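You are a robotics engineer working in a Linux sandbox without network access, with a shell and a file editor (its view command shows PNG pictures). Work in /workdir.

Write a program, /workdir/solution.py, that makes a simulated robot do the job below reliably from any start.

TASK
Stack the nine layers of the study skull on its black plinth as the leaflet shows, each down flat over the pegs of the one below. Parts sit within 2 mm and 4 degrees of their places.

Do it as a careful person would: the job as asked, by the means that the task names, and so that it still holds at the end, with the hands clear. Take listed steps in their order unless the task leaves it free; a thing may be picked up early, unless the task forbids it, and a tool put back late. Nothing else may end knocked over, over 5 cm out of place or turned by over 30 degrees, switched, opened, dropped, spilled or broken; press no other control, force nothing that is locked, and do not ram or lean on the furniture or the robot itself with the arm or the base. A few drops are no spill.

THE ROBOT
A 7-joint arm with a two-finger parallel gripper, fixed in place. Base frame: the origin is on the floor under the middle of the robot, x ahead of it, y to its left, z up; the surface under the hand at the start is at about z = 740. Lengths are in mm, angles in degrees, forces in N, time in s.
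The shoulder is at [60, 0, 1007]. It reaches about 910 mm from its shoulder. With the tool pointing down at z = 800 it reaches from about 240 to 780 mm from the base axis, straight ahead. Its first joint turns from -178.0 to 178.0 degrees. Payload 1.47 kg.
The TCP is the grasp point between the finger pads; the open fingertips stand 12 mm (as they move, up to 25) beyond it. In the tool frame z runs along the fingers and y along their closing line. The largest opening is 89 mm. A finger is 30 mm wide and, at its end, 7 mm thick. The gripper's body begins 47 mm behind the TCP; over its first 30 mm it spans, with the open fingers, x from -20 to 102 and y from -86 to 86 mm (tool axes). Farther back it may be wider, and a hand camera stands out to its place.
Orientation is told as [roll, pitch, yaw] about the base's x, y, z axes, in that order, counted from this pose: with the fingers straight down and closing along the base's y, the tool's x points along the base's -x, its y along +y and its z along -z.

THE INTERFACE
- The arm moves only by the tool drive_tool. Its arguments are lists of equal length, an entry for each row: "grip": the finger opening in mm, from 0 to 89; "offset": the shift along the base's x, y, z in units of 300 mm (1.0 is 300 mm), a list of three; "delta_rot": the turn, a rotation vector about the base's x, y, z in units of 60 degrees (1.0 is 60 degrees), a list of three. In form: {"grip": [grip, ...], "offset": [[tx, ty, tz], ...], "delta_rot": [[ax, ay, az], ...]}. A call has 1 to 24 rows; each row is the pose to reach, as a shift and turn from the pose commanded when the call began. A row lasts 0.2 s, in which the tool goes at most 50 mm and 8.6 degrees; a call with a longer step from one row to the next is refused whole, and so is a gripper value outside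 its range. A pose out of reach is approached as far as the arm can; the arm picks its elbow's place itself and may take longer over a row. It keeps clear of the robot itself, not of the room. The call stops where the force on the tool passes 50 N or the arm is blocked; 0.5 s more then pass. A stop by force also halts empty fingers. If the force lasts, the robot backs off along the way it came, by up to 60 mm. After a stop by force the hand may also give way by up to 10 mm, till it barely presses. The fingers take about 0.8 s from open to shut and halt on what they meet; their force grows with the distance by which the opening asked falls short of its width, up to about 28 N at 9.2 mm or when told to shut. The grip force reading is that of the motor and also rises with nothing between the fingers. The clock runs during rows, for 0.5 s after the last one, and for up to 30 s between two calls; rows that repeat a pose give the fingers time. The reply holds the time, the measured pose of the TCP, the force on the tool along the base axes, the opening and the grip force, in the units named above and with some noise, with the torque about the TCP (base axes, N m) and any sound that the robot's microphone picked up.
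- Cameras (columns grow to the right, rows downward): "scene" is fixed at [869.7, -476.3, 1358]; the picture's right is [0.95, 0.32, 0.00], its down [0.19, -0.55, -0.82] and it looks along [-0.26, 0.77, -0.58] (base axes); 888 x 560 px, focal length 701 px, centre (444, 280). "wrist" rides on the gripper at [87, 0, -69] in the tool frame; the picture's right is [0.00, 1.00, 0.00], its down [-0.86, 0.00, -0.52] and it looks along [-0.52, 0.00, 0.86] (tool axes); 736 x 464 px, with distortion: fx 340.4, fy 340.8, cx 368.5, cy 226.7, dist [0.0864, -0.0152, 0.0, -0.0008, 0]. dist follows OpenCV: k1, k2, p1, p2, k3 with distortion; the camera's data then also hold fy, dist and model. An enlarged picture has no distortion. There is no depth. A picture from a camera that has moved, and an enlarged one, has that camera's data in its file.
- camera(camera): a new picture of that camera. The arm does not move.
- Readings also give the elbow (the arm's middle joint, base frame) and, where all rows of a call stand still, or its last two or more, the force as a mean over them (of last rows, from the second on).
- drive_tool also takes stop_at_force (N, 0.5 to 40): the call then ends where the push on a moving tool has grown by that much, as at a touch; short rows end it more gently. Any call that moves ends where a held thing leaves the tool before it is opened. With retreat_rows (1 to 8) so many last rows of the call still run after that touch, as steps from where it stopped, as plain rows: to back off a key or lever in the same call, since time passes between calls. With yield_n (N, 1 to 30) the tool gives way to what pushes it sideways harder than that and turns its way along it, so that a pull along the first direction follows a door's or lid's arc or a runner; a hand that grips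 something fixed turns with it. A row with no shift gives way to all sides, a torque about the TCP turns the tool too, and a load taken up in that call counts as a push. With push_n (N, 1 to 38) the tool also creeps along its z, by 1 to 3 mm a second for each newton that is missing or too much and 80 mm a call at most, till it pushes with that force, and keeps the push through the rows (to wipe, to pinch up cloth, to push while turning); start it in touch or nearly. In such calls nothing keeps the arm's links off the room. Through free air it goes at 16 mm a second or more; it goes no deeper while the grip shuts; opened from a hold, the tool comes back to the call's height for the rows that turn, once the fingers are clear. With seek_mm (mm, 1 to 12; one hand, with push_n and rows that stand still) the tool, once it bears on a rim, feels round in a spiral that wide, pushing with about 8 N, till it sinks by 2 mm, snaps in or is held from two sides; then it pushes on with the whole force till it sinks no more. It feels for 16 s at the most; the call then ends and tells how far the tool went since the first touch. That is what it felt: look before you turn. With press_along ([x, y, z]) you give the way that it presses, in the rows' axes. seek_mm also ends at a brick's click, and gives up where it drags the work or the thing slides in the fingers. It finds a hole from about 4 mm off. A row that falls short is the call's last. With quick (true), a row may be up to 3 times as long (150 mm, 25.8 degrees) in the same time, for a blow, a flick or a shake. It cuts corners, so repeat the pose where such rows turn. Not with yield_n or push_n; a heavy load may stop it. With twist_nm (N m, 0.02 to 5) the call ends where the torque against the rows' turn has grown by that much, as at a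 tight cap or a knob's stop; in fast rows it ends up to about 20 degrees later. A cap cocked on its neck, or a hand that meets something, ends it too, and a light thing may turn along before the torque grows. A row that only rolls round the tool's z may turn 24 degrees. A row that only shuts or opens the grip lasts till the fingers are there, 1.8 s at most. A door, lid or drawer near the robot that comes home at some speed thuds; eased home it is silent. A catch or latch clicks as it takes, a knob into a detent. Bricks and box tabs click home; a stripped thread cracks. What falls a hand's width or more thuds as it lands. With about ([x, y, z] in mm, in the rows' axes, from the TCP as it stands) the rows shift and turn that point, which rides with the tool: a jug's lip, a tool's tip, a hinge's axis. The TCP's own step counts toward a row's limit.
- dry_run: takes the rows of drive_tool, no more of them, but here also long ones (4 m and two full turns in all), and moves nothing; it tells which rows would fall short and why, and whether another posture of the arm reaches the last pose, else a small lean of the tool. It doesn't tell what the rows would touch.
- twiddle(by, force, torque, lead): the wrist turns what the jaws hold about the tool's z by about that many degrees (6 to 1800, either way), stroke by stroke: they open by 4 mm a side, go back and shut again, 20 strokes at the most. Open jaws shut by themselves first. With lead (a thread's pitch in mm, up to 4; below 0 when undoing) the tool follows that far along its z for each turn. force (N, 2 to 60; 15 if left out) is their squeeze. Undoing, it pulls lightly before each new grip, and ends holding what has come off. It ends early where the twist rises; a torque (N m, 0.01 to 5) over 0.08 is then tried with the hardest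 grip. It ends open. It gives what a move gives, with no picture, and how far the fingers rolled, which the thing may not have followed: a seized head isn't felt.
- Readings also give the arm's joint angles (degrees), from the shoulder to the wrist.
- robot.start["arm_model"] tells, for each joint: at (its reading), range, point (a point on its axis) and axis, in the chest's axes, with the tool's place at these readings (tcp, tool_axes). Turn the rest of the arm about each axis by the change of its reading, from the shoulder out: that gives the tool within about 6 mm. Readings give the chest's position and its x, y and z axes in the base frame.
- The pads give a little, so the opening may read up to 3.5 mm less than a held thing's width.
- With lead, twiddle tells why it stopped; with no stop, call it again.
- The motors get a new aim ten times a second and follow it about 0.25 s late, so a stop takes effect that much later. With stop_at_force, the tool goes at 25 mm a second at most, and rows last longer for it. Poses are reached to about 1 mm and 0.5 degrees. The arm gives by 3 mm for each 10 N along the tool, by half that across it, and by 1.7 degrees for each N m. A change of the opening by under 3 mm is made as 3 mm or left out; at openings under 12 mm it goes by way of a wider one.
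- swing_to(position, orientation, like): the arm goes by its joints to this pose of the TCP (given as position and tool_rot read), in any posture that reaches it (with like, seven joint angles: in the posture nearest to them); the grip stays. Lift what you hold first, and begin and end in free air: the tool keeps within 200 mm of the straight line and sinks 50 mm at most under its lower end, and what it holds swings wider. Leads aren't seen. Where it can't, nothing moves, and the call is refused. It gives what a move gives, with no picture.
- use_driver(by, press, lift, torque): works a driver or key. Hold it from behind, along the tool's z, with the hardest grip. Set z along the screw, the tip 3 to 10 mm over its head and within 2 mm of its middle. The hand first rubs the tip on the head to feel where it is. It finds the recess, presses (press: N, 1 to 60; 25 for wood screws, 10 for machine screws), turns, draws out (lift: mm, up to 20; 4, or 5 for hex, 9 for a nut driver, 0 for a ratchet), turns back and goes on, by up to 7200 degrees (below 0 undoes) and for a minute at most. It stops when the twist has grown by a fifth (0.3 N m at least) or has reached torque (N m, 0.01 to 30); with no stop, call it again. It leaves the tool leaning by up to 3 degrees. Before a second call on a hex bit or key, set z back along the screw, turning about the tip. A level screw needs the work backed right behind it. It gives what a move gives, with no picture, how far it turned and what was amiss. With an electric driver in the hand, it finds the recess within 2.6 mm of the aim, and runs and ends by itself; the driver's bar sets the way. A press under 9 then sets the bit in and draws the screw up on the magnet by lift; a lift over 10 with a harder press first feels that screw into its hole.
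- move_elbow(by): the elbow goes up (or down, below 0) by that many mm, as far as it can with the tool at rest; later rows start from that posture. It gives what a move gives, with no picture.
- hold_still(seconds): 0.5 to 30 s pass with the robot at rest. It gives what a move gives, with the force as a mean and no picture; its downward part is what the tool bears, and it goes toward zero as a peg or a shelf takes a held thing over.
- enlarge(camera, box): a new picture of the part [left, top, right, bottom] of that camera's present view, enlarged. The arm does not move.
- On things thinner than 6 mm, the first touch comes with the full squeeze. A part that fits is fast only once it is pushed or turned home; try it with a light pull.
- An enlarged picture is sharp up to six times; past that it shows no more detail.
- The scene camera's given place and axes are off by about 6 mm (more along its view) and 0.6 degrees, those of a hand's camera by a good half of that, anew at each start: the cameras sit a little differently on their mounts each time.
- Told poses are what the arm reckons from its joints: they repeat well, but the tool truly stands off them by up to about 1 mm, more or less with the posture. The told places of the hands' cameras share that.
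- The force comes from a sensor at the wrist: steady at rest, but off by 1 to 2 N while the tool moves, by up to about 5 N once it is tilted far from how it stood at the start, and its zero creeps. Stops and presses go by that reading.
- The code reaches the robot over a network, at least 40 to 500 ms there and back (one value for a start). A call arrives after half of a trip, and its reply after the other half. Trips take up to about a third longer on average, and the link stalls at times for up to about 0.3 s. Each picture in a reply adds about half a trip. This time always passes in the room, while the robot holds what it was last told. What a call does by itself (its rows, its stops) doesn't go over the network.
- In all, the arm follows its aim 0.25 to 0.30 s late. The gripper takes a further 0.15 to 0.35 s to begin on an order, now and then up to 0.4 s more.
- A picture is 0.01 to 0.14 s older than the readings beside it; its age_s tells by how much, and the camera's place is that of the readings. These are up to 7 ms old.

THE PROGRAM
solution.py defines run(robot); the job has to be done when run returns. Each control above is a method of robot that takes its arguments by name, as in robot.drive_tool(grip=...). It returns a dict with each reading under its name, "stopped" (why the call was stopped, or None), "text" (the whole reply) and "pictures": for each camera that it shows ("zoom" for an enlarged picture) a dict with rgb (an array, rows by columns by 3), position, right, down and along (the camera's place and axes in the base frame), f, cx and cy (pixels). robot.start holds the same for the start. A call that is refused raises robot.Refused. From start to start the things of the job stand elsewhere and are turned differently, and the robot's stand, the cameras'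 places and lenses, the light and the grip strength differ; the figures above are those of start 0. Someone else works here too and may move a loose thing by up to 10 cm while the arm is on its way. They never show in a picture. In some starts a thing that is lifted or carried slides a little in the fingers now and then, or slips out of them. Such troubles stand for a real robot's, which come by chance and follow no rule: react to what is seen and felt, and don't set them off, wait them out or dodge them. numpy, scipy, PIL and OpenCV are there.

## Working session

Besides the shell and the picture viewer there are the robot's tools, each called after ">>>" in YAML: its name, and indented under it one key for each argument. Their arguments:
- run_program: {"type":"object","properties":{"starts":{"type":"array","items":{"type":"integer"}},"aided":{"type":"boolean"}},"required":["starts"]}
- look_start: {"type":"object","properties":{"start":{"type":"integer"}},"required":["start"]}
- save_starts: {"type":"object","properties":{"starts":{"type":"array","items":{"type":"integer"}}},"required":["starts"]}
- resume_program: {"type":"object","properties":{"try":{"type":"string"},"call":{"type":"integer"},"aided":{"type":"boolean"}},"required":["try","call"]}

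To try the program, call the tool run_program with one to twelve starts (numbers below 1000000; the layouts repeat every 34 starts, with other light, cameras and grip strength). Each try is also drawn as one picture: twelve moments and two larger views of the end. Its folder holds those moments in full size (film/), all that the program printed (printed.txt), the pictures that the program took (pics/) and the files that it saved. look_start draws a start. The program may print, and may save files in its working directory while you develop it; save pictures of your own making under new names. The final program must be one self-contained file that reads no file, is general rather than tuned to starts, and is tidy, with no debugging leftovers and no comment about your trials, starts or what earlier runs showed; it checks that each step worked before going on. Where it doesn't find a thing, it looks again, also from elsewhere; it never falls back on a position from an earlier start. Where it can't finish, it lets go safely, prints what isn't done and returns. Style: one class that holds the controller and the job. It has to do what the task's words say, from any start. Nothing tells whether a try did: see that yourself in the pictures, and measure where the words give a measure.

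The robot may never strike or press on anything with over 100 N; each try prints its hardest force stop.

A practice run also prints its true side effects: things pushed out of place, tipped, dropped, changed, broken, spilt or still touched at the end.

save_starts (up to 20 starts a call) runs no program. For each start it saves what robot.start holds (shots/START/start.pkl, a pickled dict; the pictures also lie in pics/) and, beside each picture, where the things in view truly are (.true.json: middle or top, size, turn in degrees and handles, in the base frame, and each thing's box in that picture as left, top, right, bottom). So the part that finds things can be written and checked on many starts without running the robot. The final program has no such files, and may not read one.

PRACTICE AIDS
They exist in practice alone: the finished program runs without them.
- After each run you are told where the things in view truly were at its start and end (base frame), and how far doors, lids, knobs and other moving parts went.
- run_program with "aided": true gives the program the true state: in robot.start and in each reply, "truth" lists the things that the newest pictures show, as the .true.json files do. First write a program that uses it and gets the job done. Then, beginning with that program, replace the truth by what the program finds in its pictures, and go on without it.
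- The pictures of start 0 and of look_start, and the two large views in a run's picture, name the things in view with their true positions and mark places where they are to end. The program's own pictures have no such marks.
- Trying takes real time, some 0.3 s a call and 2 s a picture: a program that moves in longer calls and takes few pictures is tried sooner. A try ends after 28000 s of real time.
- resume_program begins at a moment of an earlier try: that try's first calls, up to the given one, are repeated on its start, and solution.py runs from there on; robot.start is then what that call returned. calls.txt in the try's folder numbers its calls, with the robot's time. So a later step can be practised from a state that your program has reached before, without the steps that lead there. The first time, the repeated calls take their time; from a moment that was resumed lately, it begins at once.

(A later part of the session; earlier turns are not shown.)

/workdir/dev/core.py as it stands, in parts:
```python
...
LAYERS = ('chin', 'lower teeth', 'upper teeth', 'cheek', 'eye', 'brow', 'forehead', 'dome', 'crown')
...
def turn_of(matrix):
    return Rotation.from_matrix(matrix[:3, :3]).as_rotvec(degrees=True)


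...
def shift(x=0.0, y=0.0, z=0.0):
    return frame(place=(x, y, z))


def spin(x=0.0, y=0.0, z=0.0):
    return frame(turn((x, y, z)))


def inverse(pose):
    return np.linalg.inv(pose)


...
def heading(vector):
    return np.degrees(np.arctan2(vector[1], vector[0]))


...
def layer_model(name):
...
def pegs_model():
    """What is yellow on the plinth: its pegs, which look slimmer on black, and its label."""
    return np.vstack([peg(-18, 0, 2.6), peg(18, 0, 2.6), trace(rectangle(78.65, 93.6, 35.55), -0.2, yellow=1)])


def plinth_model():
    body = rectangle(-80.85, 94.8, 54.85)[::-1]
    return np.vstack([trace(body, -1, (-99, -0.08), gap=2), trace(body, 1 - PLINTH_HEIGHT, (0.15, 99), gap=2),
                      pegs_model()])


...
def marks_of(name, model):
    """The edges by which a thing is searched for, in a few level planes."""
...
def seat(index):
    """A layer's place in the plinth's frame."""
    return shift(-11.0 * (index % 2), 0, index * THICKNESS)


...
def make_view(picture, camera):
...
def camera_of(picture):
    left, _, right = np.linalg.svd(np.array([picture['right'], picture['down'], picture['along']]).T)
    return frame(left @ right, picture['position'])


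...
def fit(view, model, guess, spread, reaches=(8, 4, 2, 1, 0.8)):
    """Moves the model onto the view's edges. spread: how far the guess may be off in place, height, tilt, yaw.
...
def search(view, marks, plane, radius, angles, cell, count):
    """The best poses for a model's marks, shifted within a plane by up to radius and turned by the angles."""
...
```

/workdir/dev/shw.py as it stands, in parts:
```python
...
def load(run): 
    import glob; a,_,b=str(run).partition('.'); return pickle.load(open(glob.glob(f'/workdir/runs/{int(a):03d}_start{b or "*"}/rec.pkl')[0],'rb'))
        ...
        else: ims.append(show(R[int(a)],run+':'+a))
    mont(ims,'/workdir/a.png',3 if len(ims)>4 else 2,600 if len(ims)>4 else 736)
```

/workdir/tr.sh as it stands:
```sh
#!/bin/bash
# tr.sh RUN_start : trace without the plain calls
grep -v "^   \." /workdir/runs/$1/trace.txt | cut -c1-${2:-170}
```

>>> run_program:
  starts: [216]
  aided: true

```text
start 216: the program ran to its end; ended at 657 s after 315 calls; force stops 0; side effects: none; picture: runs/029_start216/film.png
truly, at the start (base frame, mm): skull plinth middle [361.0, -228.0, 751.0], turned -86.0 degrees; chin layer middle [379.0, -405.0, 757.0], turned -92.0 degrees; lower teeth layer middle [558.0, -84.0, 757.0], turned -31.0 degrees; upper teeth layer middle [584.0, -544.0, 757.0], turned 179.0 degrees; cheek layer middle [555.0, -411.0, 757.0], turned -92.0 degrees; eye layer middle [418.0, -24.0, 757.0], turned -5.0 degrees; brow layer middle [371.0, -523.0, 757.0], turned -92.0 degrees; forehead layer middle [606.0, 130.0, 754.0], turned -93.0 degrees; dome layer middle [308.0, 59.0, 756.0], turned -90.0 degrees; crown layer middle [415.0, 164.0, 754.0], turned -71.0 degrees; layer board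 middle [465.0, -467.0, 744.0], turned -92.0 degrees
truly, at the end (base frame, mm): skull plinth middle [361.0, -228.0, 751.0], turned -86.0 degrees; chin layer middle [360.0, -228.0, 765.0], turned -86.0 degrees; lower teeth layer middle [368.0, -228.0, 776.0], turned -86.0 degrees; upper teeth layer middle [372.0, -228.0, 787.0], turned -86.0 degrees; cheek layer middle [377.0, -228.0, 799.0], turned -85.0 degrees; eye layer middle [380.0, -227.0, 810.0], turned -85.0 degrees; brow layer middle [379.0, -227.0, 821.0], turned -85.0 degrees; forehead layer middle [382.0, -227.0, 832.0], turned -86.0 degrees; dome layer middle [379.0, -227.0, 842.0], turned -86.0 degrees; crown layer middle [372.0, -228.0, 860.0], turned -85.0 degrees; skull board middle [430.0, 0.0, 744.0], turned -90.0 degrees; layer board middle [465.0, -467.0, 744.0], turned -92.0 degrees
Trouble: not found: crown.
Trouble: not found: crown.
Trouble: not found: crown.
tips 0.47
Trouble: the upper teeth layer has slipped out of the fingers.
Trouble: the brow layer has slipped out of the fingers.
All nine layers are stacked.
END err [(0.5,0,0),(0.7,0,0),(0.8,0,0),(1.1,0,1),(0.5,0,1),(0.3,0,1),(0.5,0,0),(0.3,0,0),(0.8,0,1)]
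real 577 calls 315 clock 656.5 offsets [[-0.5,0.2],[-0.7,0.2],[-0.9,-0.3],[0.5,0.5],[-0.3,0.1],[0.9,-0.6],'N',[0.0,0.1],[-0.7,0.8],'N',[-1.2,0.6],'N',[0.4,-0.1],[-0.3,0.2],[0.5,-0.3]]
```

View /workdir/runs/028_start221/film.png

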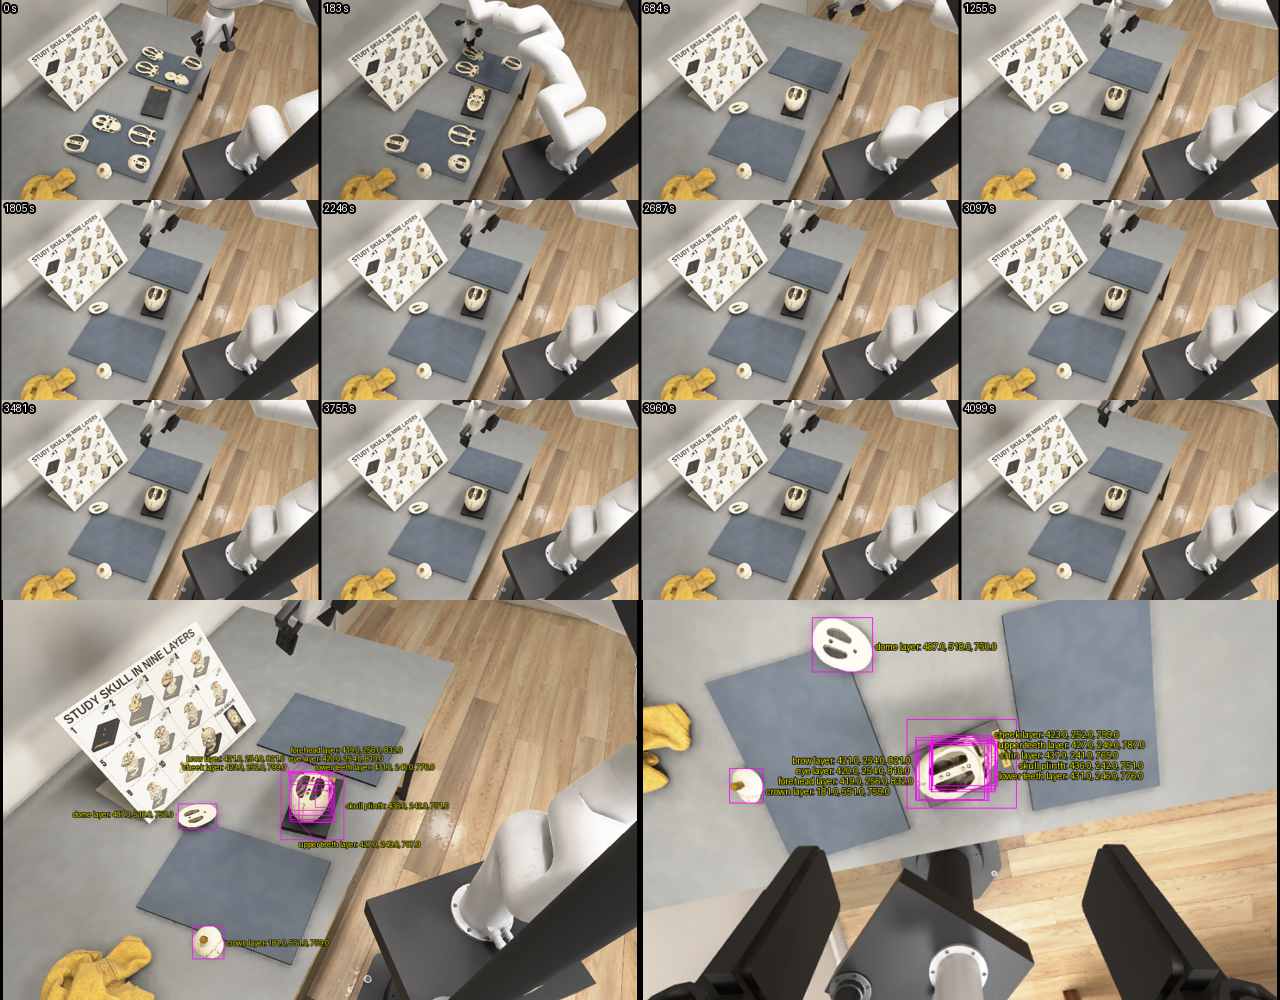

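```bash
cd /workdir && ./tr.sh 029_start216 200 | head -70; cat runs/028_start216/pics/005_zoom.json; python3 - <<'E'
import json,glob,numpy as np
for f in sorted(glob.glob('/workdir/runs/028_start216/pics/*_zoom.json'))[20:75]:
    j=json.load(open(f)); print(f[-13:-10],np.round(j['position']).tolist(),np.round(j['along'],2).tolist(),round(j['f']))
E
```

```text
SURVEY {'plint': 0.5}
SURVEY {'plint': 0.5}
SURVEY {'plint': 0.64}
SURVEY {'plint': 0.65, 'chin': 0.95, 'lower': 0.5, 'upper': 0.96, 'cheek': 0.97, 'eye': 0.59, 'brow': 0.97, 'foreh': 0.54, 'dome': 0.5, 'crown': 0.5}
SURVEY {'plint': 0.65, 'chin': 0.95, 'lower': 0.5, 'upper': 0.96, 'cheek': 0.97, 'eye': 0.59, 'brow': 0.97, 'foreh': 0.57, 'dome': 0.5, 'crown': 0.5}
SURVEY {'plint': 0.65, 'chin': 0.95, 'lower': 0.98, 'upper': 0.96, 'cheek': 0.97, 'eye': 1.0, 'brow': 0.97, 'foreh': 0.96, 'dome': 0.96, 'crown': 0.5}
SURVEY {'plint': 0.65, 'chin': 0.95, 'lower': 0.98, 'upper': 0.96, 'cheek': 0.97, 'eye': 1.0, 'brow': 0.97, 'foreh': 0.96, 'dome': 0.96, 'crown': 0.5}
SURVEY {'plint': 0.65, 'chin': 0.95, 'lower': 0.98, 'upper': 0.96, 'cheek': 0.97, 'eye': 1.0, 'brow': 0.97, 'foreh': 0.96, 'dome': 0.96, 'crown': 0.5}
SURVEY {'plint': 0.65, 'chin': 0.95, 'lower': 0.98, 'upper': 0.96, 'cheek': 0.97, 'eye': 1.0, 'brow': 0.97, 'foreh': 0.96, 'dome': 0.96, 'crown': 0.5}
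SURVEY {'plint': 0.76, 'chin': 0.95, 'lower': 0.98, 'upper': 0.96, 'cheek': 0.97, 'eye': 1.0, 'brow': 0.97, 'foreh': 0.96, 'dome': 0.96, 'crown': 0.5}
TROUBLE
SURVEY {'plint': 0.69}
SURVEY {'plint': 0.68, 'chin': 0.91, 'lower': 0.5, 'upper': 0.95, 'cheek': 0.97, 'eye': 0.59, 'brow': 0.96, 'foreh': 0.53, 'dome': 0.5, 'crown': 0.5}
SURVEY {'plint': 0.68, 'chin': 0.91, 'lower': 0.5, 'upper': 0.95, 'cheek': 0.97, 'eye': 0.59, 'brow': 0.96, 'foreh': 0.57, 'dome': 0.5, 'crown': 0.5}
SURVEY {'plint': 0.68, 'chin': 0.91, 'lower': 0.98, 'upper': 0.95, 'cheek': 0.97, 'eye': 0.99, 'brow': 0.96, 'foreh': 0.97, 'dome': 0.96, 'crown': 0.5}
SURVEY {'plint': 0.68, 'chin': 0.91, 'lower': 0.98, 'upper': 0.95, 'cheek': 0.97, 'eye': 0.99, 'brow': 0.96, 'foreh': 0.97, 'dome': 0.96, 'crown': 0.5}
SURVEY {'plint': 0.68, 'chin': 0.91, 'lower': 0.98, 'upper': 0.95, 'cheek': 0.97, 'eye': 0.99, 'brow': 0.96, 'foreh': 0.97, 'dome': 0.96, 'crown': 0.5}
SURVEY {'plint': 0.68, 'chin': 0.91, 'lower': 0.98, 'upper': 0.95, 'cheek': 0.97, 'eye': 0.99, 'brow': 0.96, 'foreh': 0.97, 'dome': 0.96, 'crown': 0.5}
SURVEY {'plint': 0.76, 'chin': 0.91, 'lower': 0.98, 'upper': 0.95, 'cheek': 0.97, 'eye': 0.99, 'brow': 0.96, 'foreh': 0.97, 'dome': 0.96, 'crown': 0.5}
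TROUBLE
SURVEY {'plint': 0.68}
SURVEY {'plint': 0.69, 'chin': 0.92, 'lower': 0.5, 'upper': 0.95, 'cheek': 0.97, 'eye': 0.58, 'brow': 0.96, 'foreh': 0.52, 'dome': 0.5, 'crown': 0.5}
SURVEY {'plint': 0.69, 'chin': 0.92, 'lower': 0.5, 'upper': 0.95, 'cheek': 0.97, 'eye': 0.58, 'brow': 0.96, 'foreh': 0.58, 'dome': 0.5, 'crown': 0.5}
SURVEY {'plint': 0.69, 'chin': 0.92, 'lower': 0.98, 'upper': 0.95, 'cheek': 0.97, 'eye': 1.0, 'brow': 0.96, 'foreh': 0.97, 'dome': 0.96, 'crown': 0.5}
SURVEY {'plint': 0.69, 'chin': 0.92, 'lower': 0.98, 'upper': 0.95, 'cheek': 0.97, 'eye': 1.0, 'brow': 0.96, 'foreh': 0.97, 'dome': 0.96, 'crown': 0.5}
SURVEY {'plint': 0.69, 'chin': 0.92, 'lower': 0.98, 'upper': 0.95, 'cheek': 0.97, 'eye': 1.0, 'brow': 0.96, 'foreh': 0.97, 'dome': 0.96, 'crown': 0.5}
SURVEY {'plint': 0.69, 'chin': 0.92, 'lower': 0.98, 'upper': 0.95, 'cheek': 0.97, 'eye': 1.0, 'brow': 0.96, 'foreh': 0.97, 'dome': 0.96, 'crown': 0.5}
SURVEY {'plint': 0.76, 'chin': 0.92, 'lower': 0.98, 'upper': 0.95, 'cheek': 0.97, 'eye': 1.0, 'brow': 0.96, 'foreh': 0.97, 'dome': 0.96, 'crown': 0.5}
TROUBLE
SURVEY {'plint': 0.71}
SURVEY {'plint': 0.71, 'chin': 0.95, 'lower': 0.5, 'upper': 0.95, 'cheek': 0.97, 'eye': 0.6, 'brow': 0.96, 'foreh': 0.54, 'dome': 0.5, 'crown': 0.5}
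SURVEY {'plint': 0.71, 'chin': 0.95, 'lower': 0.5, 'upper': 0.95, 'cheek': 0.97, 'eye': 0.6, 'brow': 0.96, 'foreh': 0.59, 'dome': 0.5, 'crown': 0.5}
SURVEY {'plint': 0.71, 'chin': 0.95, 'lower': 0.98, 'upper': 0.95, 'cheek': 0.97, 'eye': 0.98, 'brow': 0.96, 'foreh': 0.97, 'dome': 0.95, 'crown': 0.5}
SURVEY {'plint': 0.71, 'chin': 0.95, 'lower': 0.98, 'upper': 0.95, 'cheek': 0.97, 'eye': 0.98, 'brow': 0.96, 'foreh': 0.97, 'dome': 0.95, 'crown': 0.5}
SURVEY {'plint': 0.71, 'chin': 0.95, 'lower': 0.98, 'upper': 0.95, 'cheek': 0.97, 'eye': 0.98, 'brow': 0.96, 'foreh': 0.97, 'dome': 0.95, 'crown': 0.92}
LEAFLET [649.13, -293.99, 736.0][-1.14, -58.85, -2.34]
 M 0 sight lower teeth sup 0.99 sc 0.99 vs guess [-1.86, 1.93, -0.04][0.99, 1.19, 0.1] z 752.27 tilt 0.19
 M 1 sight lower teeth sup 0.97 sc 0.97 vs guess [-0.41, 0.02, 0.23][-0.03, -0.01, -0.02] z 752.50 tilt 0.22
 M 2 sight lower teeth sup 0.96 sc 0.96 vs guess [-1.17, 0.22, -0.12][-0.04, 0.08, 0.01] z 752.38 tilt 0.25
 M 3 sight lower teeth sup 0.97 sc 0.97 vs guess [1.35, 0.62, 0.13][0.26, 0.0, -0.05] z 752.51 tilt 0.01
 M 4 sight lower teeth sup 0.99 sc 0.99 vs guess [-0.59, 0.28, -0.06][0.06, -0.06, 0.04] z 752.45 tilt 0.09
MOUNT [0.06, -0.34, -0.0][-0.09, 0.02, -0.13]
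 M 5 calibrate_height plinth sup 0.91 sc 0.91 vs guess [-1.81, 2.07, 0.23][0.13, -0.12, -0.38] z 760.41 tilt 0.18
MOUNT [0.06, -0.34, 4.41][-0.09, 0.02, -0.13]
PICK chin
 M 6 sight chin sup 0.98 sc 0.98 vs guess [-3.22, 0.29, -4.19][-0.82, 0.2, 0.29] z 747.90 tilt 0.26
 HOLD x 22 pitch 0 open 86 cost 0.0 firm True direct True r/roll [507.  51.]
 feel_down left 7.47 xy [-0.1 -0.1]
TIPS 0.47 True
 feel_down left 0.09 xy [-0.35 -0.03]
 M 7 measure_held chin sup 0.91 sc 0.77 vs guess [0.2, 0.34, -0.02][-0.08, 0.01, -0.03] z 815.78 tilt 0.07
 M 8 sight_top pegs sup 0.99 sc 0.74 vs guess [-0.5, 0.35, 0.19][0.08, 0.05, -0.24] z 756.19 tilt 0.10
 M 9 measure_held chin sup 0.97 sc 0.82 vs guess [0.13, -0.01, 0.15][0.13, 0.0, -0.01] z 767.13 tilt 0.11
 feel_down left 10.17 xy [-0.2   0.68]
 feel_down left 8.17 xy [0.3  0.28]
 M 10 match_on_pegs chin sup 0.88 sc 0.88 vs guess [-0.08, 0.26, -0.0][0.0, 0.0, 0.27] z 756.00 tilt 0.00
 M 11 is_seated chin sup 0.89 sc 0.89 vs guess [-0.1, 0.32, 0.02][0.49, 0.08, 0.26] z 756.02 tilt 0.50
 M 12 is_seated plinth sup 0.90 sc 0.82 vs guess [0.52, -0.24, -0.0][0.0, -0.0, -0.11] z 756.00 tilt 0.00
 SEATED chin True [-0.52, 0.24, 0.0][-0.0, 0.0, 0.11] trim [0. 0. 0.]
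PICK lower teeth
 M 13 sight lower teeth sup 0.99 sc 0.60 vs guess [0.22, -0.44, -4.37][0.15, 0.05, 0.16] z 748.07 tilt 0.21
 HOLD x -16.5 pitch 0 open 18 cost 5.1 firm True direct True r/roll [516.  66.]
 feel_down left -0.0 xy [0.41 0.14]
 M 14 measure_held lower teeth sup 0.82 sc 0.29 vs guess [-0.02, 0.21, -0.07][0.07, -0.04, 0.6] z 827.89 tilt 0.40
 M 15 sight_top chin sup 0.99 sc 0.99 vs guess [-0.74, -0.05, 0.27][0.2, -0.09, 0.39] z 756.27 tilt 0.22
 M 16 measure_held lower teeth sup 0.98 sc 0.36 vs guess [-0.77, 0.27, -2.0][-0.39, 3.91, 0.18] z 776.22 tilt 4.19
 feel_down left 8.18 xy [0.21 0.03]
 M 17 match_on_pegs lower teeth sup 0.95 sc 0.95 vs guess [-0.25, 0.25, -0.0][0.0, 0.0, -0.16] z 767.20 tilt 0.00
 M 18 is_seated lower teeth sup 0.95 sc 0.95 vs guess [-0.21, 0.3, -0.14][0.34, -0.01, -0.15] z 767.06 tilt 0.34
 M 19 is_seated plinth sup 0.89 sc 0.72 vs guess [0.66, -0.19, -0.0][0.0, -0.0, -0.06] z 756.00 tilt 0.00
{"position": [254.1, -429.5, 1247.4], "right": [-0.9137, -0.4062, -0.0001], "down": [-0.4012, 0.9026, -0.1559], "along": [0.0634, -0.1424, -0.9878], "f": 350.1, "cx": 367.6, "cy": 225.3, "age_s": 0.035}073 [-37.0, -472.0, 1246.0] [-0.01, -0.05, -1.0] 350
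077 [484.0, 230.0, 1245.0] [0.04, 0.02, -1.0] 350
080 [467.0, -302.0, 1234.0] [-0.15, 0.11, -0.98] 350
083 [671.0, -134.0, 999.0] [-0.45, 0.24, -0.86] 884
085 [648.0, -122.0, 923.0] [-0.27, 0.44, -0.86] 473
088 [492.0, -126.0, 899.0] [0.41, 0.31, -0.86] 422
092 [658.0, -55.0, 924.0] [-0.39, -0.34, -0.86] 450
094 [509.0, -7.0, 898.0] [0.31, -0.42, -0.85] 441
098 [429.0, -210.0, 975.0] [-0.36, -0.03, -0.93] 535
103 [449.0, -404.0, 884.0] [-0.53, 0.0, -0.85] 464
112 [440.0, -334.0, 907.0] [-0.51, -0.04, -0.86] 388
113 [440.0, -335.0, 907.0] [-0.51, -0.04, -0.86] 647
115 [432.0, -222.0, 859.0] [-0.51, -0.04, -0.86] 388
126 [446.0, -223.0, 972.0] [-0.36, -0.02, -0.93] 530
128 [617.0, 13.0, 895.0] [-0.27, -0.44, -0.85] 489
135 [473.0, -106.0, 929.0] [-0.51, -0.03, -0.86] 535
136 [473.0, -106.0, 929.0] [-0.51, -0.03, -0.86] 718
138 [480.0, -220.0, 881.0] [-0.51, -0.03, -0.86] 533
147 [445.0, -223.0, 983.0] [-0.36, -0.03, -0.93] 552
150 [581.0, -610.0, 916.0] [0.01, 0.27, -0.96] 428
158 [446.0, -339.0, 963.0] [-0.26, -0.01, -0.96] 416
159 [446.0, -339.0, 963.0] [-0.26, -0.01, -0.96] 558
161 [439.0, -222.0, 913.0] [-0.26, -0.02, -0.97] 417
170 [446.0, -223.0, 994.0] [-0.36, -0.02, -0.93] 569
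172 [470.0, -221.0, 920.0] [-0.52, -0.04, -0.85] 496
183 [446.0, -223.0, 994.0] [-0.36, -0.02, -0.93] 575
185 [644.0, -411.0, 890.0] [-0.52, -0.0, -0.85] 441
192 [476.0, -337.0, 950.0] [-0.52, -0.03, -0.86] 443
193 [476.0, -337.0, 950.0] [-0.52, -0.03, -0.86] 554
195 [469.0, -220.0, 900.0] [-0.51, -0.04, -0.86] 447
204 [445.0, -223.0, 1004.0] [-0.36, -0.02, -0.93] 588
206 [470.0, -221.0, 931.0] [-0.52, -0.03, -0.86] 507
217 [445.0, -222.0, 1005.0] [-0.36, -0.03, -0.93] 590
219 [470.0, -221.0, 931.0] [-0.52, -0.03, -0.86] 507
230 [446.0, -223.0, 1004.0] [-0.36, -0.02, -0.93] 590
232 [422.0, 61.0, 893.0] [-0.04, -0.52, -0.85] 455
239 [459.0, -106.0, 960.0] [-0.52, -0.03, -0.85] 454
240 [459.0, -106.0, 960.0] [-0.52, -0.03, -0.85] 550
242 [464.0, -220.0, 912.0] [-0.51, -0.04, -0.86] 455
251 [444.0, -222.0, 1016.0] [-0.36, -0.03, -0.93] 610
253 [466.0, -222.0, 943.0] [-0.51, -0.03, -0.86] 520
263 [445.0, -223.0, 1016.0] [-0.36, -0.02, -0.93] 608
266 [454.0, -524.0, 893.0] [-0.52, 0.01, -0.85] 497
272 [472.0, -335.0, 972.0] [-0.52, -0.04, -0.86] 504
273 [472.0, -335.0, 972.0] [-0.52, -0.04, -0.86] 577
275 [465.0, -221.0, 924.0] [-0.51, -0.03, -0.86] 506
284 [446.0, -222.0, 1027.0] [-0.36, -0.02, -0.93] 629
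287 [696.0, 139.0, 881.0] [-0.57, -0.05, -0.82] 500
293 [462.0, -106.0, 983.0] [-0.52, -0.03, -0.86] 500
294 [462.0, -106.0, 983.0] [-0.52, -0.03, -0.86] 645
297 [467.0, -220.0, 934.0] [-0.52, -0.04, -0.86] 501
305 [445.0, -222.0, 1039.0] [-0.36, -0.03, -0.93] 652
307 [467.0, -220.0, 965.0] [-0.51, -0.04, -0.86] 571
318 [445.0, -222.0, 1039.0] [-0.36, -0.03, -0.93] 649
321 [378.0, 60.0, 894.0] [-0.51, -0.0, -0.86] 531
```

```bash
cd /workdir && sed -n 95,150p runs/028_start216/calls.txt | tr '\n' ';'; echo; cat > dev/t_replay.py <<'E'
import sys,json,glob,pickle,numpy as np
sys.path.insert(0,'dev')
from core import *
from PIL import Image
def pstr(T): return str(np.round(T[:3,3],2).tolist())+str(np.round(turn_of(T),2).tolist())
def load(d,n,k='zoom'):
    j=json.load(open(f'runs/{d}/pics/{n:03d}_{k}.json')); j['rgb']=np.array(Image.open(f'runs/{d}/pics/{n:03d}_{k}.png').convert('RGB')); return j
if __name__=='__main__':
    d='028_start216'
    for n in (98,103,112,113,115,126,135,138,147,158,161): 
        j=load(d,n); C=camera_of(j); print(n,np.round(C[:3,3],1),round(heading(C[:3,0]),2),j['age_s'])
    P=shift(361,-228,756)@spin(z=-86-90)@shift(-7)
    M={n:layer_model(n) for n in LAYERS}; M.update(plinth=plinth_model(),pegs=pegs_model())
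    def m(n,name,g,sp=(10,10,8,15)):
        j=load(d,n); v=make_view(j,camera_of(j)); gs=[g]+search(v,marks_of(name,M[name]),g,30,range(-20,21,4),1.5,2)
        f=max((fit(v,M[name],p,sp) for p in gs),key=lambda f:f.score*f.support); print(n,name,f'{f.support:.2f} {f.score:.2f}',pstr(inverse(P)@f.pose)); return f
    m(98,'plinth',shift(z=4)@P); m(113,'pegs',shift(z=4)@P); m(113,'plinth',shift(z=4)@P)
    m(115,'chin',shift(z=15)@P); m(126,'chin',shift(z=4)@P); m(126,'plinth',shift(z=4)@P)
    m(136,'chin',shift(z=4)@P); m(138,'lower teeth',shift(z=15)@P@seat(1)); m(147,'lower teeth',shift(z=4)@P@seat(1)); m(147,'plinth',shift(z=4)@P)
    m(159,'lower teeth',shift(z=4)@P@seat(1)); m(161,'upper teeth',shift(z=15)@P@seat(2)); m(170,'upper teeth',shift(z=4)@P@seat(2)); m(170,'plinth',shift(z=4)@P); m(183,'upper teeth',shift(z=4)@P@seat(2));
    L=shift(558,-84,752)@spin(z=-31-90)@shift(-11.5)
    for n in (83,85,88,92,94): m(n,'lower teeth',L)
E
python3 dev/t_replay.py
```

```text
95 227.1 s drive_tool;96 229.0 s drive_tool;97 231.1 s drive_tool;98 233.5 s drive_tool;99 233.7 s enlarge;100 238.5 s drive_tool;101 238.7 s enlarge;102 240.4 s drive_tool;103 244.2 s drive_tool;104 245.5 s drive_tool;105 247.5 s drive_tool;106 250.8 s drive_tool;107 251.0 s enlarge;108 251.3 s enlarge;109 253.6 s drive_tool;110 253.7 s enlarge;111 255.4 s drive_tool;112 258.8 s drive_tool;113 260.3 s drive_tool;114 262.6 s drive_tool;115 263.9 s drive_tool;116 265.9 s drive_tool;117 268.2 s drive_tool;118 268.4 s enlarge;119 274.9 s drive_tool;120 275.1 s enlarge;121 276.8 s drive_tool;122 280.5 s drive_tool;123 282.0 s drive_tool;124 283.9 s drive_tool;125 289.1 s drive_tool;126 290.0 s drive_tool;127 290.2 s enlarge;128 290.5 s enlarge;129 293.0 s drive_tool;130 293.2 s enlarge;131 294.8 s drive_tool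;132 298.3 s drive_tool;133 299.6 s drive_tool;134 301.9 s drive_tool;135 303.5 s drive_tool;136 306.0 s drive_tool;137 308.3 s drive_tool;138 308.5 s enlarge;139 312.3 s drive_tool;140 312.4 s enlarge;141 314.1 s drive_tool;142 317.9 s drive_tool;143 319.4 s drive_tool;144 320.7 s drive_tool;145 322.4 s drive_tool;146 324.7 s drive_tool;147 326.0 s drive_tool;148 327.8 s drive_tool;149 330.1 s drive_tool;150 330.3 s enlarge;
98 [ 429.  -210.   975.1] -85.56 0.021
103 [ 448.6 -403.9  883.8] -92.14 0.026
112 [ 439.6 -334.5  907.4] -86.02 0.028
113 [ 439.6 -334.6  907.4] -86.03 0.044
115 [ 431.7 -221.7  858.8] -85.57 0.024
126 [ 445.9 -222.6  971.9] -86.54 0.043
135 [ 473.3 -105.8  929.3] -86.02 0.021
138 [ 480.4 -220.   880.7] -86.3 0.044
147 [ 445.3 -222.7  983.1] -86.12 0.042
158 [ 445.7 -338.6  963. ] -86.05 0.025
161 [ 439.1 -221.7  913.4] -86.11 0.048
98 plinth 0.90 0.80 [0.61, 0.48, 4.3][0.09, -0.13, 0.4]
113 pegs 0.79 0.79 [-0.19, 0.81, 5.37][0.01, 0.14, 0.12]
113 plinth 0.62 0.47 [0.19, 0.12, 4.52][0.29, -0.18, 0.31]
115 chin 0.97 0.97 [-0.7, 0.54, 15.9][-0.16, -0.07, 0.17]
126 chin 0.88 0.88 [-0.44, 1.01, 4.26][0.3, 0.03, 0.41]
126 plinth 0.82 0.82 [0.14, 0.76, 4.16][0.06, -0.19, 0.33]
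136 chin 0.99 0.99 [-1.37, 1.18, 4.46][0.26, -0.18, 0.47]
138 lower teeth 0.52 0.52 [-11.33, 0.49, 27.02][-0.09, -0.1, 0.39]
147 lower teeth 0.95 0.95 [-10.18, 0.94, 15.63][0.18, -0.01, 0.09]
147 plinth 0.75 0.75 [0.28, 0.75, 4.47][0.11, -0.2, 0.35]
159 lower teeth 0.97 0.97 [-9.73, 0.96, 15.37][0.26, 0.01, 0.0]
161 upper teeth 0.65 0.63 [-0.33, 0.38, 37.43][0.53, -0.1, 0.24]
170 upper teeth 0.91 0.91 [-0.98, 1.24, 26.58][0.2, -0.16, 0.54]
170 plinth 0.75 0.75 [0.1, 0.62, 4.41][0.1, -0.18, 0.34]
183 upper teeth 0.91 0.91 [0.39, 0.59, 26.42][0.2, -0.14, -0.02]
83 lower teeth 0.98 0.98 [-205.51, -139.38, -3.46][-0.14, -0.13, 54.84]
85 lower teeth 0.97 0.97 [-205.83, -139.78, -3.64][-0.16, -0.16, 54.83]
88 lower teeth 0.97 0.97 [-206.5, -140.27, -3.73][-0.22, -0.09, 54.83]
92 lower teeth 0.97 0.97 [-206.38, -139.15, -3.41][0.0, 0.02, 54.79]
94 lower teeth 0.98 0.98 [-206.93, -139.52, -3.79][0.09, -0.02, 54.82]
```

```bash
cd /workdir && cat > dev/sheet.py <<'E'
import sys,json,glob,numpy as np,cv2
d=sys.argv[1]; a,b=int(sys.argv[2]),int(sys.argv[3]); cols=int(sys.argv[4]) if len(sys.argv)>4 else 6
fs=[f for f in glob.glob(f'/workdir/runs/{d}/pics/*.png') if a<=int(f.split('/')[-1].split('_')[0])<=b]
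fs.sort(key=lambda f:int(f.split('/')[-1].split('_')[0]))
W=1800//cols; H=W*2//3; T=[]
for f in fs:
    im=cv2.imread(f); s=min(W/im.shape[1],H/im.shape[0]); im=cv2.resize(im,None,fx=s,fy=s,interpolation=cv2.INTER_AREA)[:H,:W]
    t=np.zeros((H,W,3),np.uint8); t[:im.shape[0],:im.shape[1]]=im; cv2.putText(t,f.split('/')[-1][:-4],(3,16),0,0.55,(0,0,255),2); T.append(t)
while len(T)%cols: T.append(np.zeros((H,W,3),np.uint8))
cv2.imwrite('/workdir/a.png',np.vstack([np.hstack(T[i:i+cols]) for i in range(0,len(T),cols)])); print(len(fs))
E
python3 - <<'E'
import json,glob,numpy as np
for f in sorted(glob.glob('/workdir/runs/028_start216/pics/*_zoom.json'))[74:]:
    j=json.load(open(f)); print(f[-13:-10],np.round(j['position']).astype(int).tolist(),round(np.degrees(np.arctan2(j['right'][1],j['right'][0])),1),end='; ')
E
```

```text
321 [378, 60, 894] -90.3; 327 [448, -106, 994] -86.3; 328 [448, -106, 994] -86.3; 331 [454, -219, 948] -85.7; 339 [444, -223, 1050] -86.4; 341 [481, -369, 907] -73.8; 343 [462, -453, 1027] -138.5; 346 [458, -323, 1028] -38.8; 349 [332, -435, 1027] 121.5; 354 [437, -280, 1250] -126.7; 357 [252, -442, 1247] -156.5; 359 [538, -55, 1247] -96.6; 362 [-36, -471, 1247] 168.2; 365 [484, 229, 1247] -61.6; 367 [467, -301, 1236] -126.4; 370 [378, -244, 925] -118.2; 372 [384, -263, 1022] -129.4; 374 [357, -132, 1027] -29.2; 377 [252, -263, 1027] 131.2; 381 [437, -279, 1250] -126.8; 383 [252, -441, 1247] -156.5; 385 [539, -55, 1247] -96.5; 388 [-36, -471, 1247] 168.2; 391 [483, 229, 1248] -61.8; 393 [468, -301, 1236] -126.3; 397 [383, -260, 1027] -129.0; 399 [357, -131, 1027] -29.3; 402 [251, -263, 1027] 131.4; 406 [436, -280, 1250] -126.9; 408 [252, -441, 1247] -156.5; 410 [538, -54, 1247] -96.6; 413 [-35, -472, 1247] 168.4; 416 [483, 229, 1247] -61.8; 418 [466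, -301, 1236] -126.6; 422 [383, -260, 1027] -128.6; 424 [357, -132, 1027] -29.1; 427 [252, -263, 1027] 131.3; 431 [439, -280, 1249] -126.6; 433 [251, -441, 1247] -156.4; 435 [538, -55, 1247] -96.7; 438 [-36, -471, 1247] 168.5; 441 [483, 229, 1247] -61.5; 445 [486, 187, 902] -71.1; 455 [440, -143, 1027] -110.6; 457 [456, -106, 904] -106.2; 463 [496, -163, 1019] -116.3; 464 [496, -163, 1019] -116.3; 475 [439, -284, 1012] -127.3; 477 [434, -174, 1012] -46.8; 479 [444, -214, 1061] -78.2; 481 [431, -296, 1002] -138.2; 491 [438, -280, 1012] -126.6; 493 [431, -171, 1012] -46.6; 495 [445, -214, 1060] -78.3; 498 [429, -293, 1001] -138.4; 508 [439, -279, 1012] -126.5; 510 [432, -169, 1012] -46.4; 512 [444, -213, 1060] -78.2; 514 [430, -292, 1001] -138.6; 524 [438, -279, 1012] -126.8; 526 [432, -169, 1012] -46.3; 529 [445, -215, 1061] -78.4; 
```

```bash
cd /workdir && python3 dev/sheet.py 028_start216 441 540 5
```

```text
21
```

View /workdir/a.png

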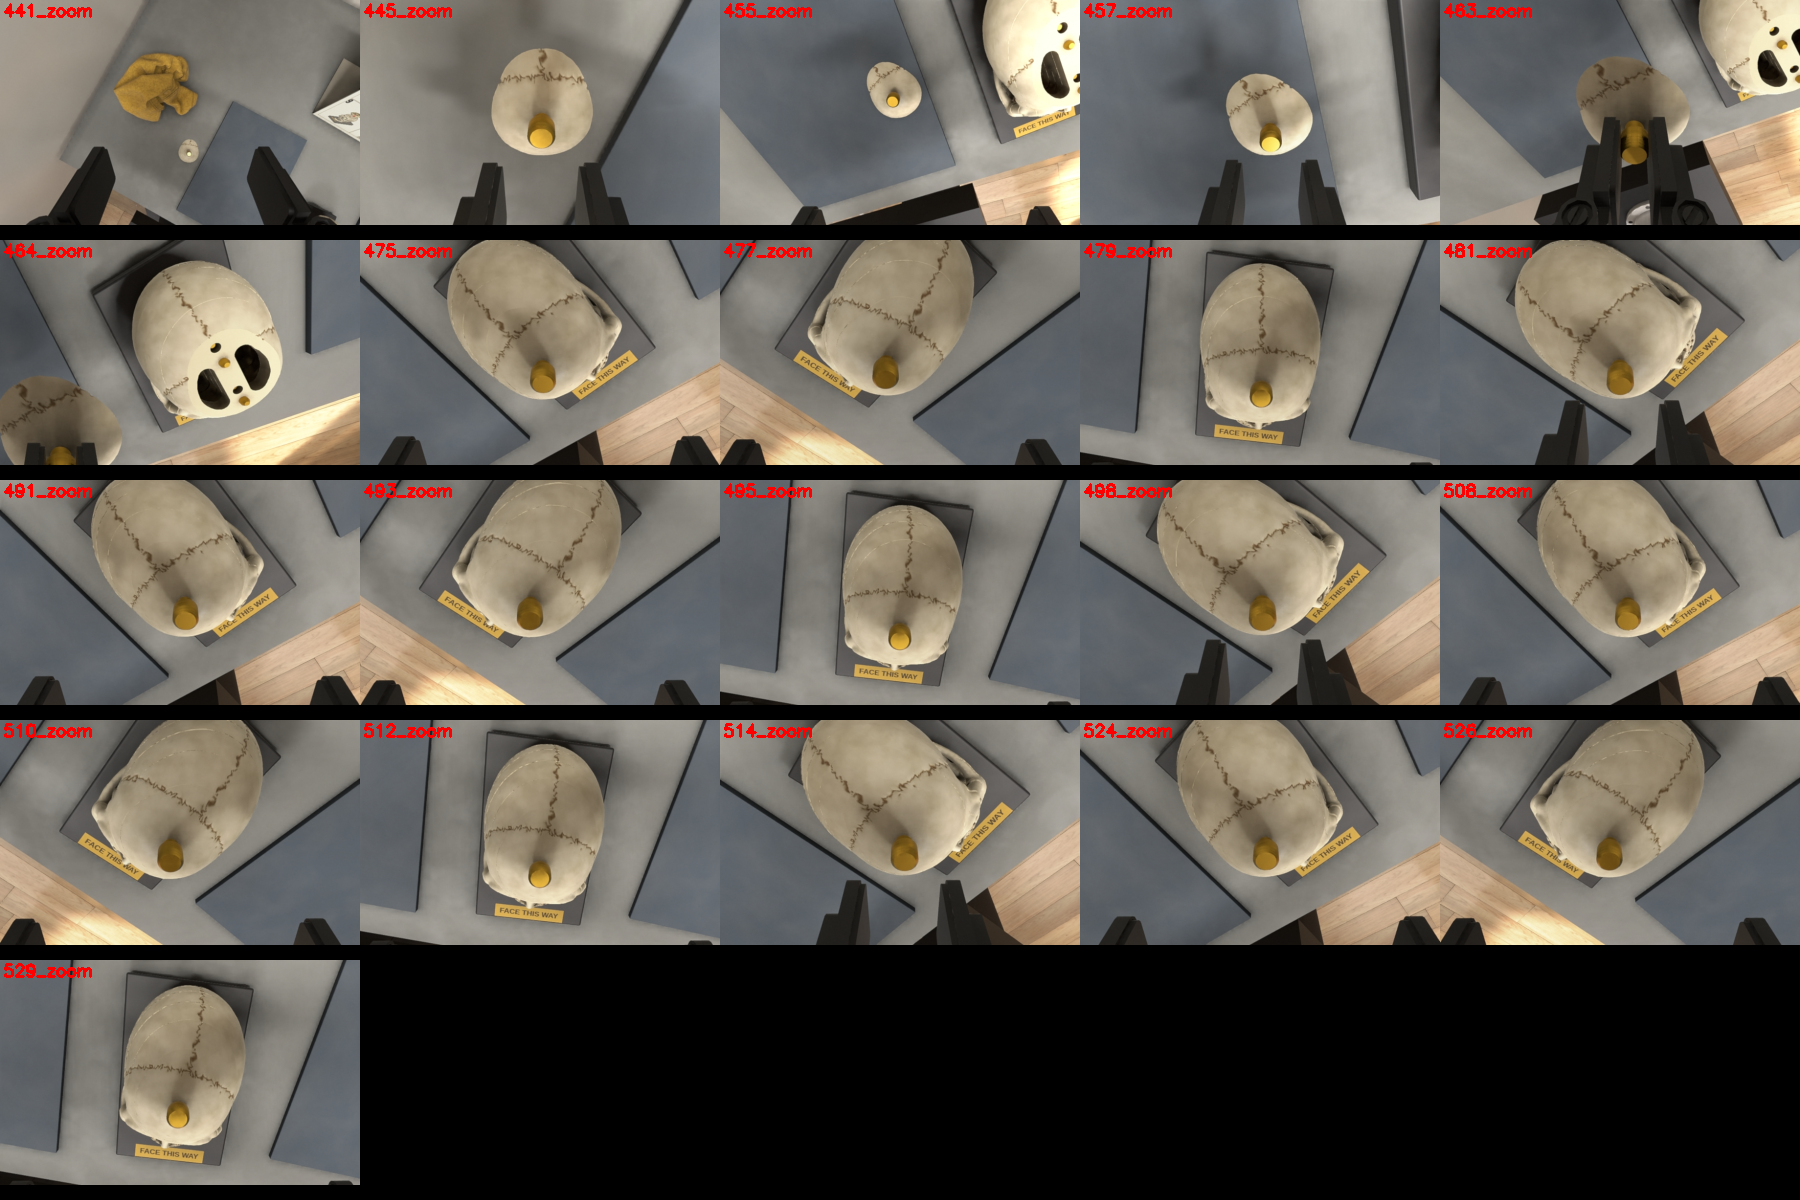

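```bash
cd /workdir && cat > dev/t_r2.py <<'E'
from t_replay import *
d='028_start216'
P=shift(361,-228,756)@spin(z=-86.3-90)@shift(-7)
M={n:layer_model(n) for n in LAYERS}
j=load(d,464); v=make_view(j,camera_of(j)); name='dome'; model=M[name]; model=model[model[:,2]>1]; g=shift(z=4.4)@P@seat(7)
gs=[g]+search(v,marks_of(name,model),g,30,range(-20,21,4),1.5,2)
im=j['rgb'].copy()
for p in gs:
    f=fit(v,model,p,(10,3,.2,10)); print(pstr(inverse(g)@p),f'{f.support:.2f} {f.score:.2f}',pstr(inverse(g)@f.pose))
for n in (339,):
    j=load(d,n); v=make_view(j,camera_of(j)); f=fit(v,model,g,(10,3,.2,10)); print(n,f'{f.support:.2f} {f.score:.2f}',pstr(inverse(g)@f.pose))
for n in (339,370,372,374,377,397,399,422,424,455,464,475,477,479,495,512,529):
    j=load(d,n); v=make_view(j,camera_of(j)); pm=plinth_model(); g=shift(z=4.4)@P
    f=max((fit(v,pm,p,(10,3,.2,10)) for p in [g]+search(v,marks_of('plinth',pm),g,30,range(-20,21,2),1.5,2)),key=lambda f:f.score); print(n,'plinth',f'{f.support:.2f} {f.score:.2f}',pstr(inverse(g)@f.pose))
model=M['crown']
for n in (359,365,391,416,441):
    j=load(d,n); v=make_view(j,camera_of(j)); a=heading(np.array(j['position'])-[60,0,0]); plane=shift(60)@spin(z=a)@shift(520,0,748)@spin(z=-a)
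    print(n)
    for p in search(v,marks_of('crown',model),plane,480,range(0,360,5),2.5,10)+[shift(415,164,744)@spin(z=-71-90)@shift(4.2)]:
        f=fit(v,model,p,(10,4,4,10),(6,3,2,1.5)); print('   ',pstr(p),f'{f.support:.2f} {f.score:.2f}')
E
cd /workdir && python3 -c "
import sys; sys.path.insert(0,'dev'); import t_r2"
```

```text
[0.0, 0.0, 0.0][0.0, 0.0, 0.0] 0.94 0.94 [-1.08, 1.41, -0.3][0.02, -0.0, 8.5]
[-1.5, 1.5, 0.0][0.0, 0.0, 8.0] 0.94 0.94 [-1.07, 1.41, -0.3][0.02, -0.0, 8.51]
[-9.0, 27.0, 0.0][0.0, 0.0, 16.0] 0.16 0.16 [-7.1, 26.35, -0.31][0.0, 0.01, 13.94]
339 0.94 0.94 [0.7, 0.71, -0.53][0.01, 0.01, 1.1]
339 plinth 0.68 0.68 [0.19, 0.63, 0.17][0.05, -0.1, 0.64]
370 plinth 0.55 0.40 [0.63, 1.39, -0.1][0.06, 0.06, 0.95]
372 plinth 0.55 0.50 [-0.85, 1.28, 0.55][0.03, -0.09, 0.95]
374 plinth 0.63 0.62 [-1.48, 1.83, 0.79][0.03, -0.11, 1.04]
377 plinth 0.67 0.67 [-1.53, 0.47, 0.61][0.01, -0.0, 1.02]
397 plinth 0.59 0.49 [-0.58, 1.39, 0.78][0.03, -0.1, 0.96]
399 plinth 0.63 0.62 [-1.5, 1.66, 0.54][0.03, -0.11, 1.05]
422 plinth 0.59 0.50 [-0.61, 1.45, 0.66][0.02, -0.09, 0.97]
424 plinth 0.63 0.62 [-1.34, 1.68, 0.85][0.03, -0.11, 1.05]
455 plinth 0.59 0.43 [-1.17, 1.82, 1.73][-0.01, -0.04, 0.81]
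464 plinth 0.28 0.27 [2.54, 2.93, -2.4][0.03, 0.04, 0.77]
475 plinth 0.53 0.53 [0.05, 1.54, -0.16][-0.08, -0.09, 0.99]
477 plinth 0.49 0.49 [-1.09, 2.32, -0.21][0.05, -0.09, 1.04]
479 plinth 0.67 0.67 [0.03, 2.27, 0.25][0.03, -0.1, 1.02]
495 plinth 0.69 0.69 [-0.16, 2.09, 0.39][0.02, -0.1, 1.02]
512 plinth 0.70 0.70 [-0.04, 2.48, 0.27][0.03, -0.12, 1.02]
529 plinth 0.70 0.70 [-0.18, 2.42, 0.11][0.02, -0.11, 1.03]
359
    [611.62, 320.82, 748.0][0.0, 0.0, -80.0] 0.41 0.41
    [544.12, 238.32, 748.0][-0.0, -0.0, -105.0] 0.28 0.28
    [396.62, -231.68, 748.0][0.0, 0.0, -35.0] 0.23 0.23
    [691.62, -519.18, 748.0][0.0, 0.0, 100.0] 0.40 0.40
    [286.62, -214.18, 748.0][0.0, 0.0, 175.0] 0.20 0.20
    [459.12, 325.82, 748.0][0.0, 0.0, 70.0] 0.26 0.26
    [519.12, 250.82, 748.0][-0.0, -0.0, -175.0] 0.31 0.31
    [811.62, -146.68, 748.0][-0.0, -0.0, -170.0] 0.28 0.28
    [376.62, -226.68, 748.0][0.0, 0.0, -30.0] 0.15 0.15
    [454.12, 365.82, 748.0][0.0, 0.0, 165.0] 0.37 0.37
    [411.03, 162.63, 744.0][-0.0, -0.0, -161.0] 0.32 0.32
365
    [417.32, 165.0, 748.0][0.0, 0.0, 40.0] 0.47 0.47
    [617.32, 307.5, 748.0][-0.0, -0.0, -95.0] 0.42 0.42
    [404.82, 147.5, 748.0][-0.0, -0.0, -95.0] 0.24 0.24
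    [544.82, 237.5, 748.0][0.0, 0.0, -5.0] 0.21 0.21
    [612.32, 340.0, 748.0][0.0, 0.0, 95.0] 0.31 0.31
    [724.82, -165.0, 748.0][0.0, 0.0, 75.0] 0.30 0.30
    [579.82, 392.5, 748.0][0.0, 0.0, -50.0] 0.29 0.29
    [464.82, 400.0, 748.0][0.0, 0.0, 170.0] 0.18 0.18
    [524.82, 240.0, 748.0][0.0, 0.0, 150.0] 0.12 0.12
    [597.32, 370.0, 748.0][0.0, 0.0, 120.0] 0.29 0.29
    [411.03, 162.63, 744.0][-0.0, -0.0, -161.0] 0.84 0.84
391
    [417.24, 165.15, 748.0][0.0, 0.0, 40.0] 0.50 0.50
    [614.74, 307.65, 748.0][-0.0, -0.0, -105.0] 0.42 0.42
    [404.74, 147.65, 748.0][-0.0, -0.0, -95.0] 0.24 0.24
    [544.74, 235.15, 748.0][-0.0, -0.0, -120.0] 0.18 0.18
    [612.24, 340.15, 748.0][0.0, 0.0, 95.0] 0.29 0.29
    [579.74, 392.65, 748.0][0.0, 0.0, -50.0] 0.32 0.32
    [524.74, 242.65, 748.0][-0.0, -0.0, -170.0] 0.14 0.14
    [727.24, -167.35, 748.0][0.0, 0.0, 65.0] 0.30 0.30
    [424.74, 145.15, 748.0][-0.0, -0.0, -100.0] 0.26 0.26
    [599.74, 367.65, 748.0][0.0, 0.0, 115.0] 0.33 0.33
    [411.03, 162.63, 744.0][-0.0, -0.0, -161.0] 0.79 0.79
416
    [417.03, 165.53, 748.0][0.0, 0.0, 40.0] 0.49 0.49
    [617.03, 308.03, 748.0][-0.0, -0.0, -95.0] 0.40 0.40
    [404.53, 148.03, 748.0][-0.0, -0.0, -95.0] 0.24 0.24
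    [544.53, 238.03, 748.0][0.0, 0.0, -5.0] 0.20 0.20
    [612.03, 340.53, 748.0][0.0, 0.0, 95.0] 0.36 0.36
    [524.53, 243.03, 748.0][-0.0, -0.0, -170.0] 0.16 0.16
    [424.53, 145.53, 748.0][-0.0, -0.0, -100.0] 0.24 0.24
    [579.53, 393.03, 748.0][0.0, 0.0, -50.0] 0.32 0.32
    [727.03, -166.97, 748.0][0.0, 0.0, 65.0] 0.26 0.26
    [599.53, 368.03, 748.0][0.0, 0.0, 115.0] 0.31 0.31
    [411.03, 162.63, 744.0][-0.0, -0.0, -161.0] 0.85 0.85
441
    [409.9, 162.35, 748.0][-0.0, -0.0, -165.0] 0.88 0.88
    [614.9, 307.35, 748.0][-0.0, -0.0, -105.0] 0.42 0.42
    [544.9, 237.35, 748.0][0.0, 0.0, -5.0] 0.21 0.21
    [612.4, 339.85, 748.0][0.0, 0.0, 95.0] 0.32 0.32
    [579.9, 392.35, 748.0][0.0, 0.0, -50.0] 0.30 0.30
    [419.9, 144.85, 748.0][0.0, 0.0, -50.0] 0.15 0.15
    [524.9, 242.35, 748.0][0.0, 0.0, 145.0] 0.11 0.11
    [724.9, -165.15, 748.0][0.0, 0.0, 75.0] 0.30 0.30
    [399.9, 144.85, 748.0][-0.0, -0.0, -115.0] 0.25 0.25
    [464.9, 399.85, 748.0][0.0, 0.0, 170.0] 0.18 0.18
    [411.03, 162.63, 744.0][-0.0, -0.0, -161.0] 0.88 0.88
```

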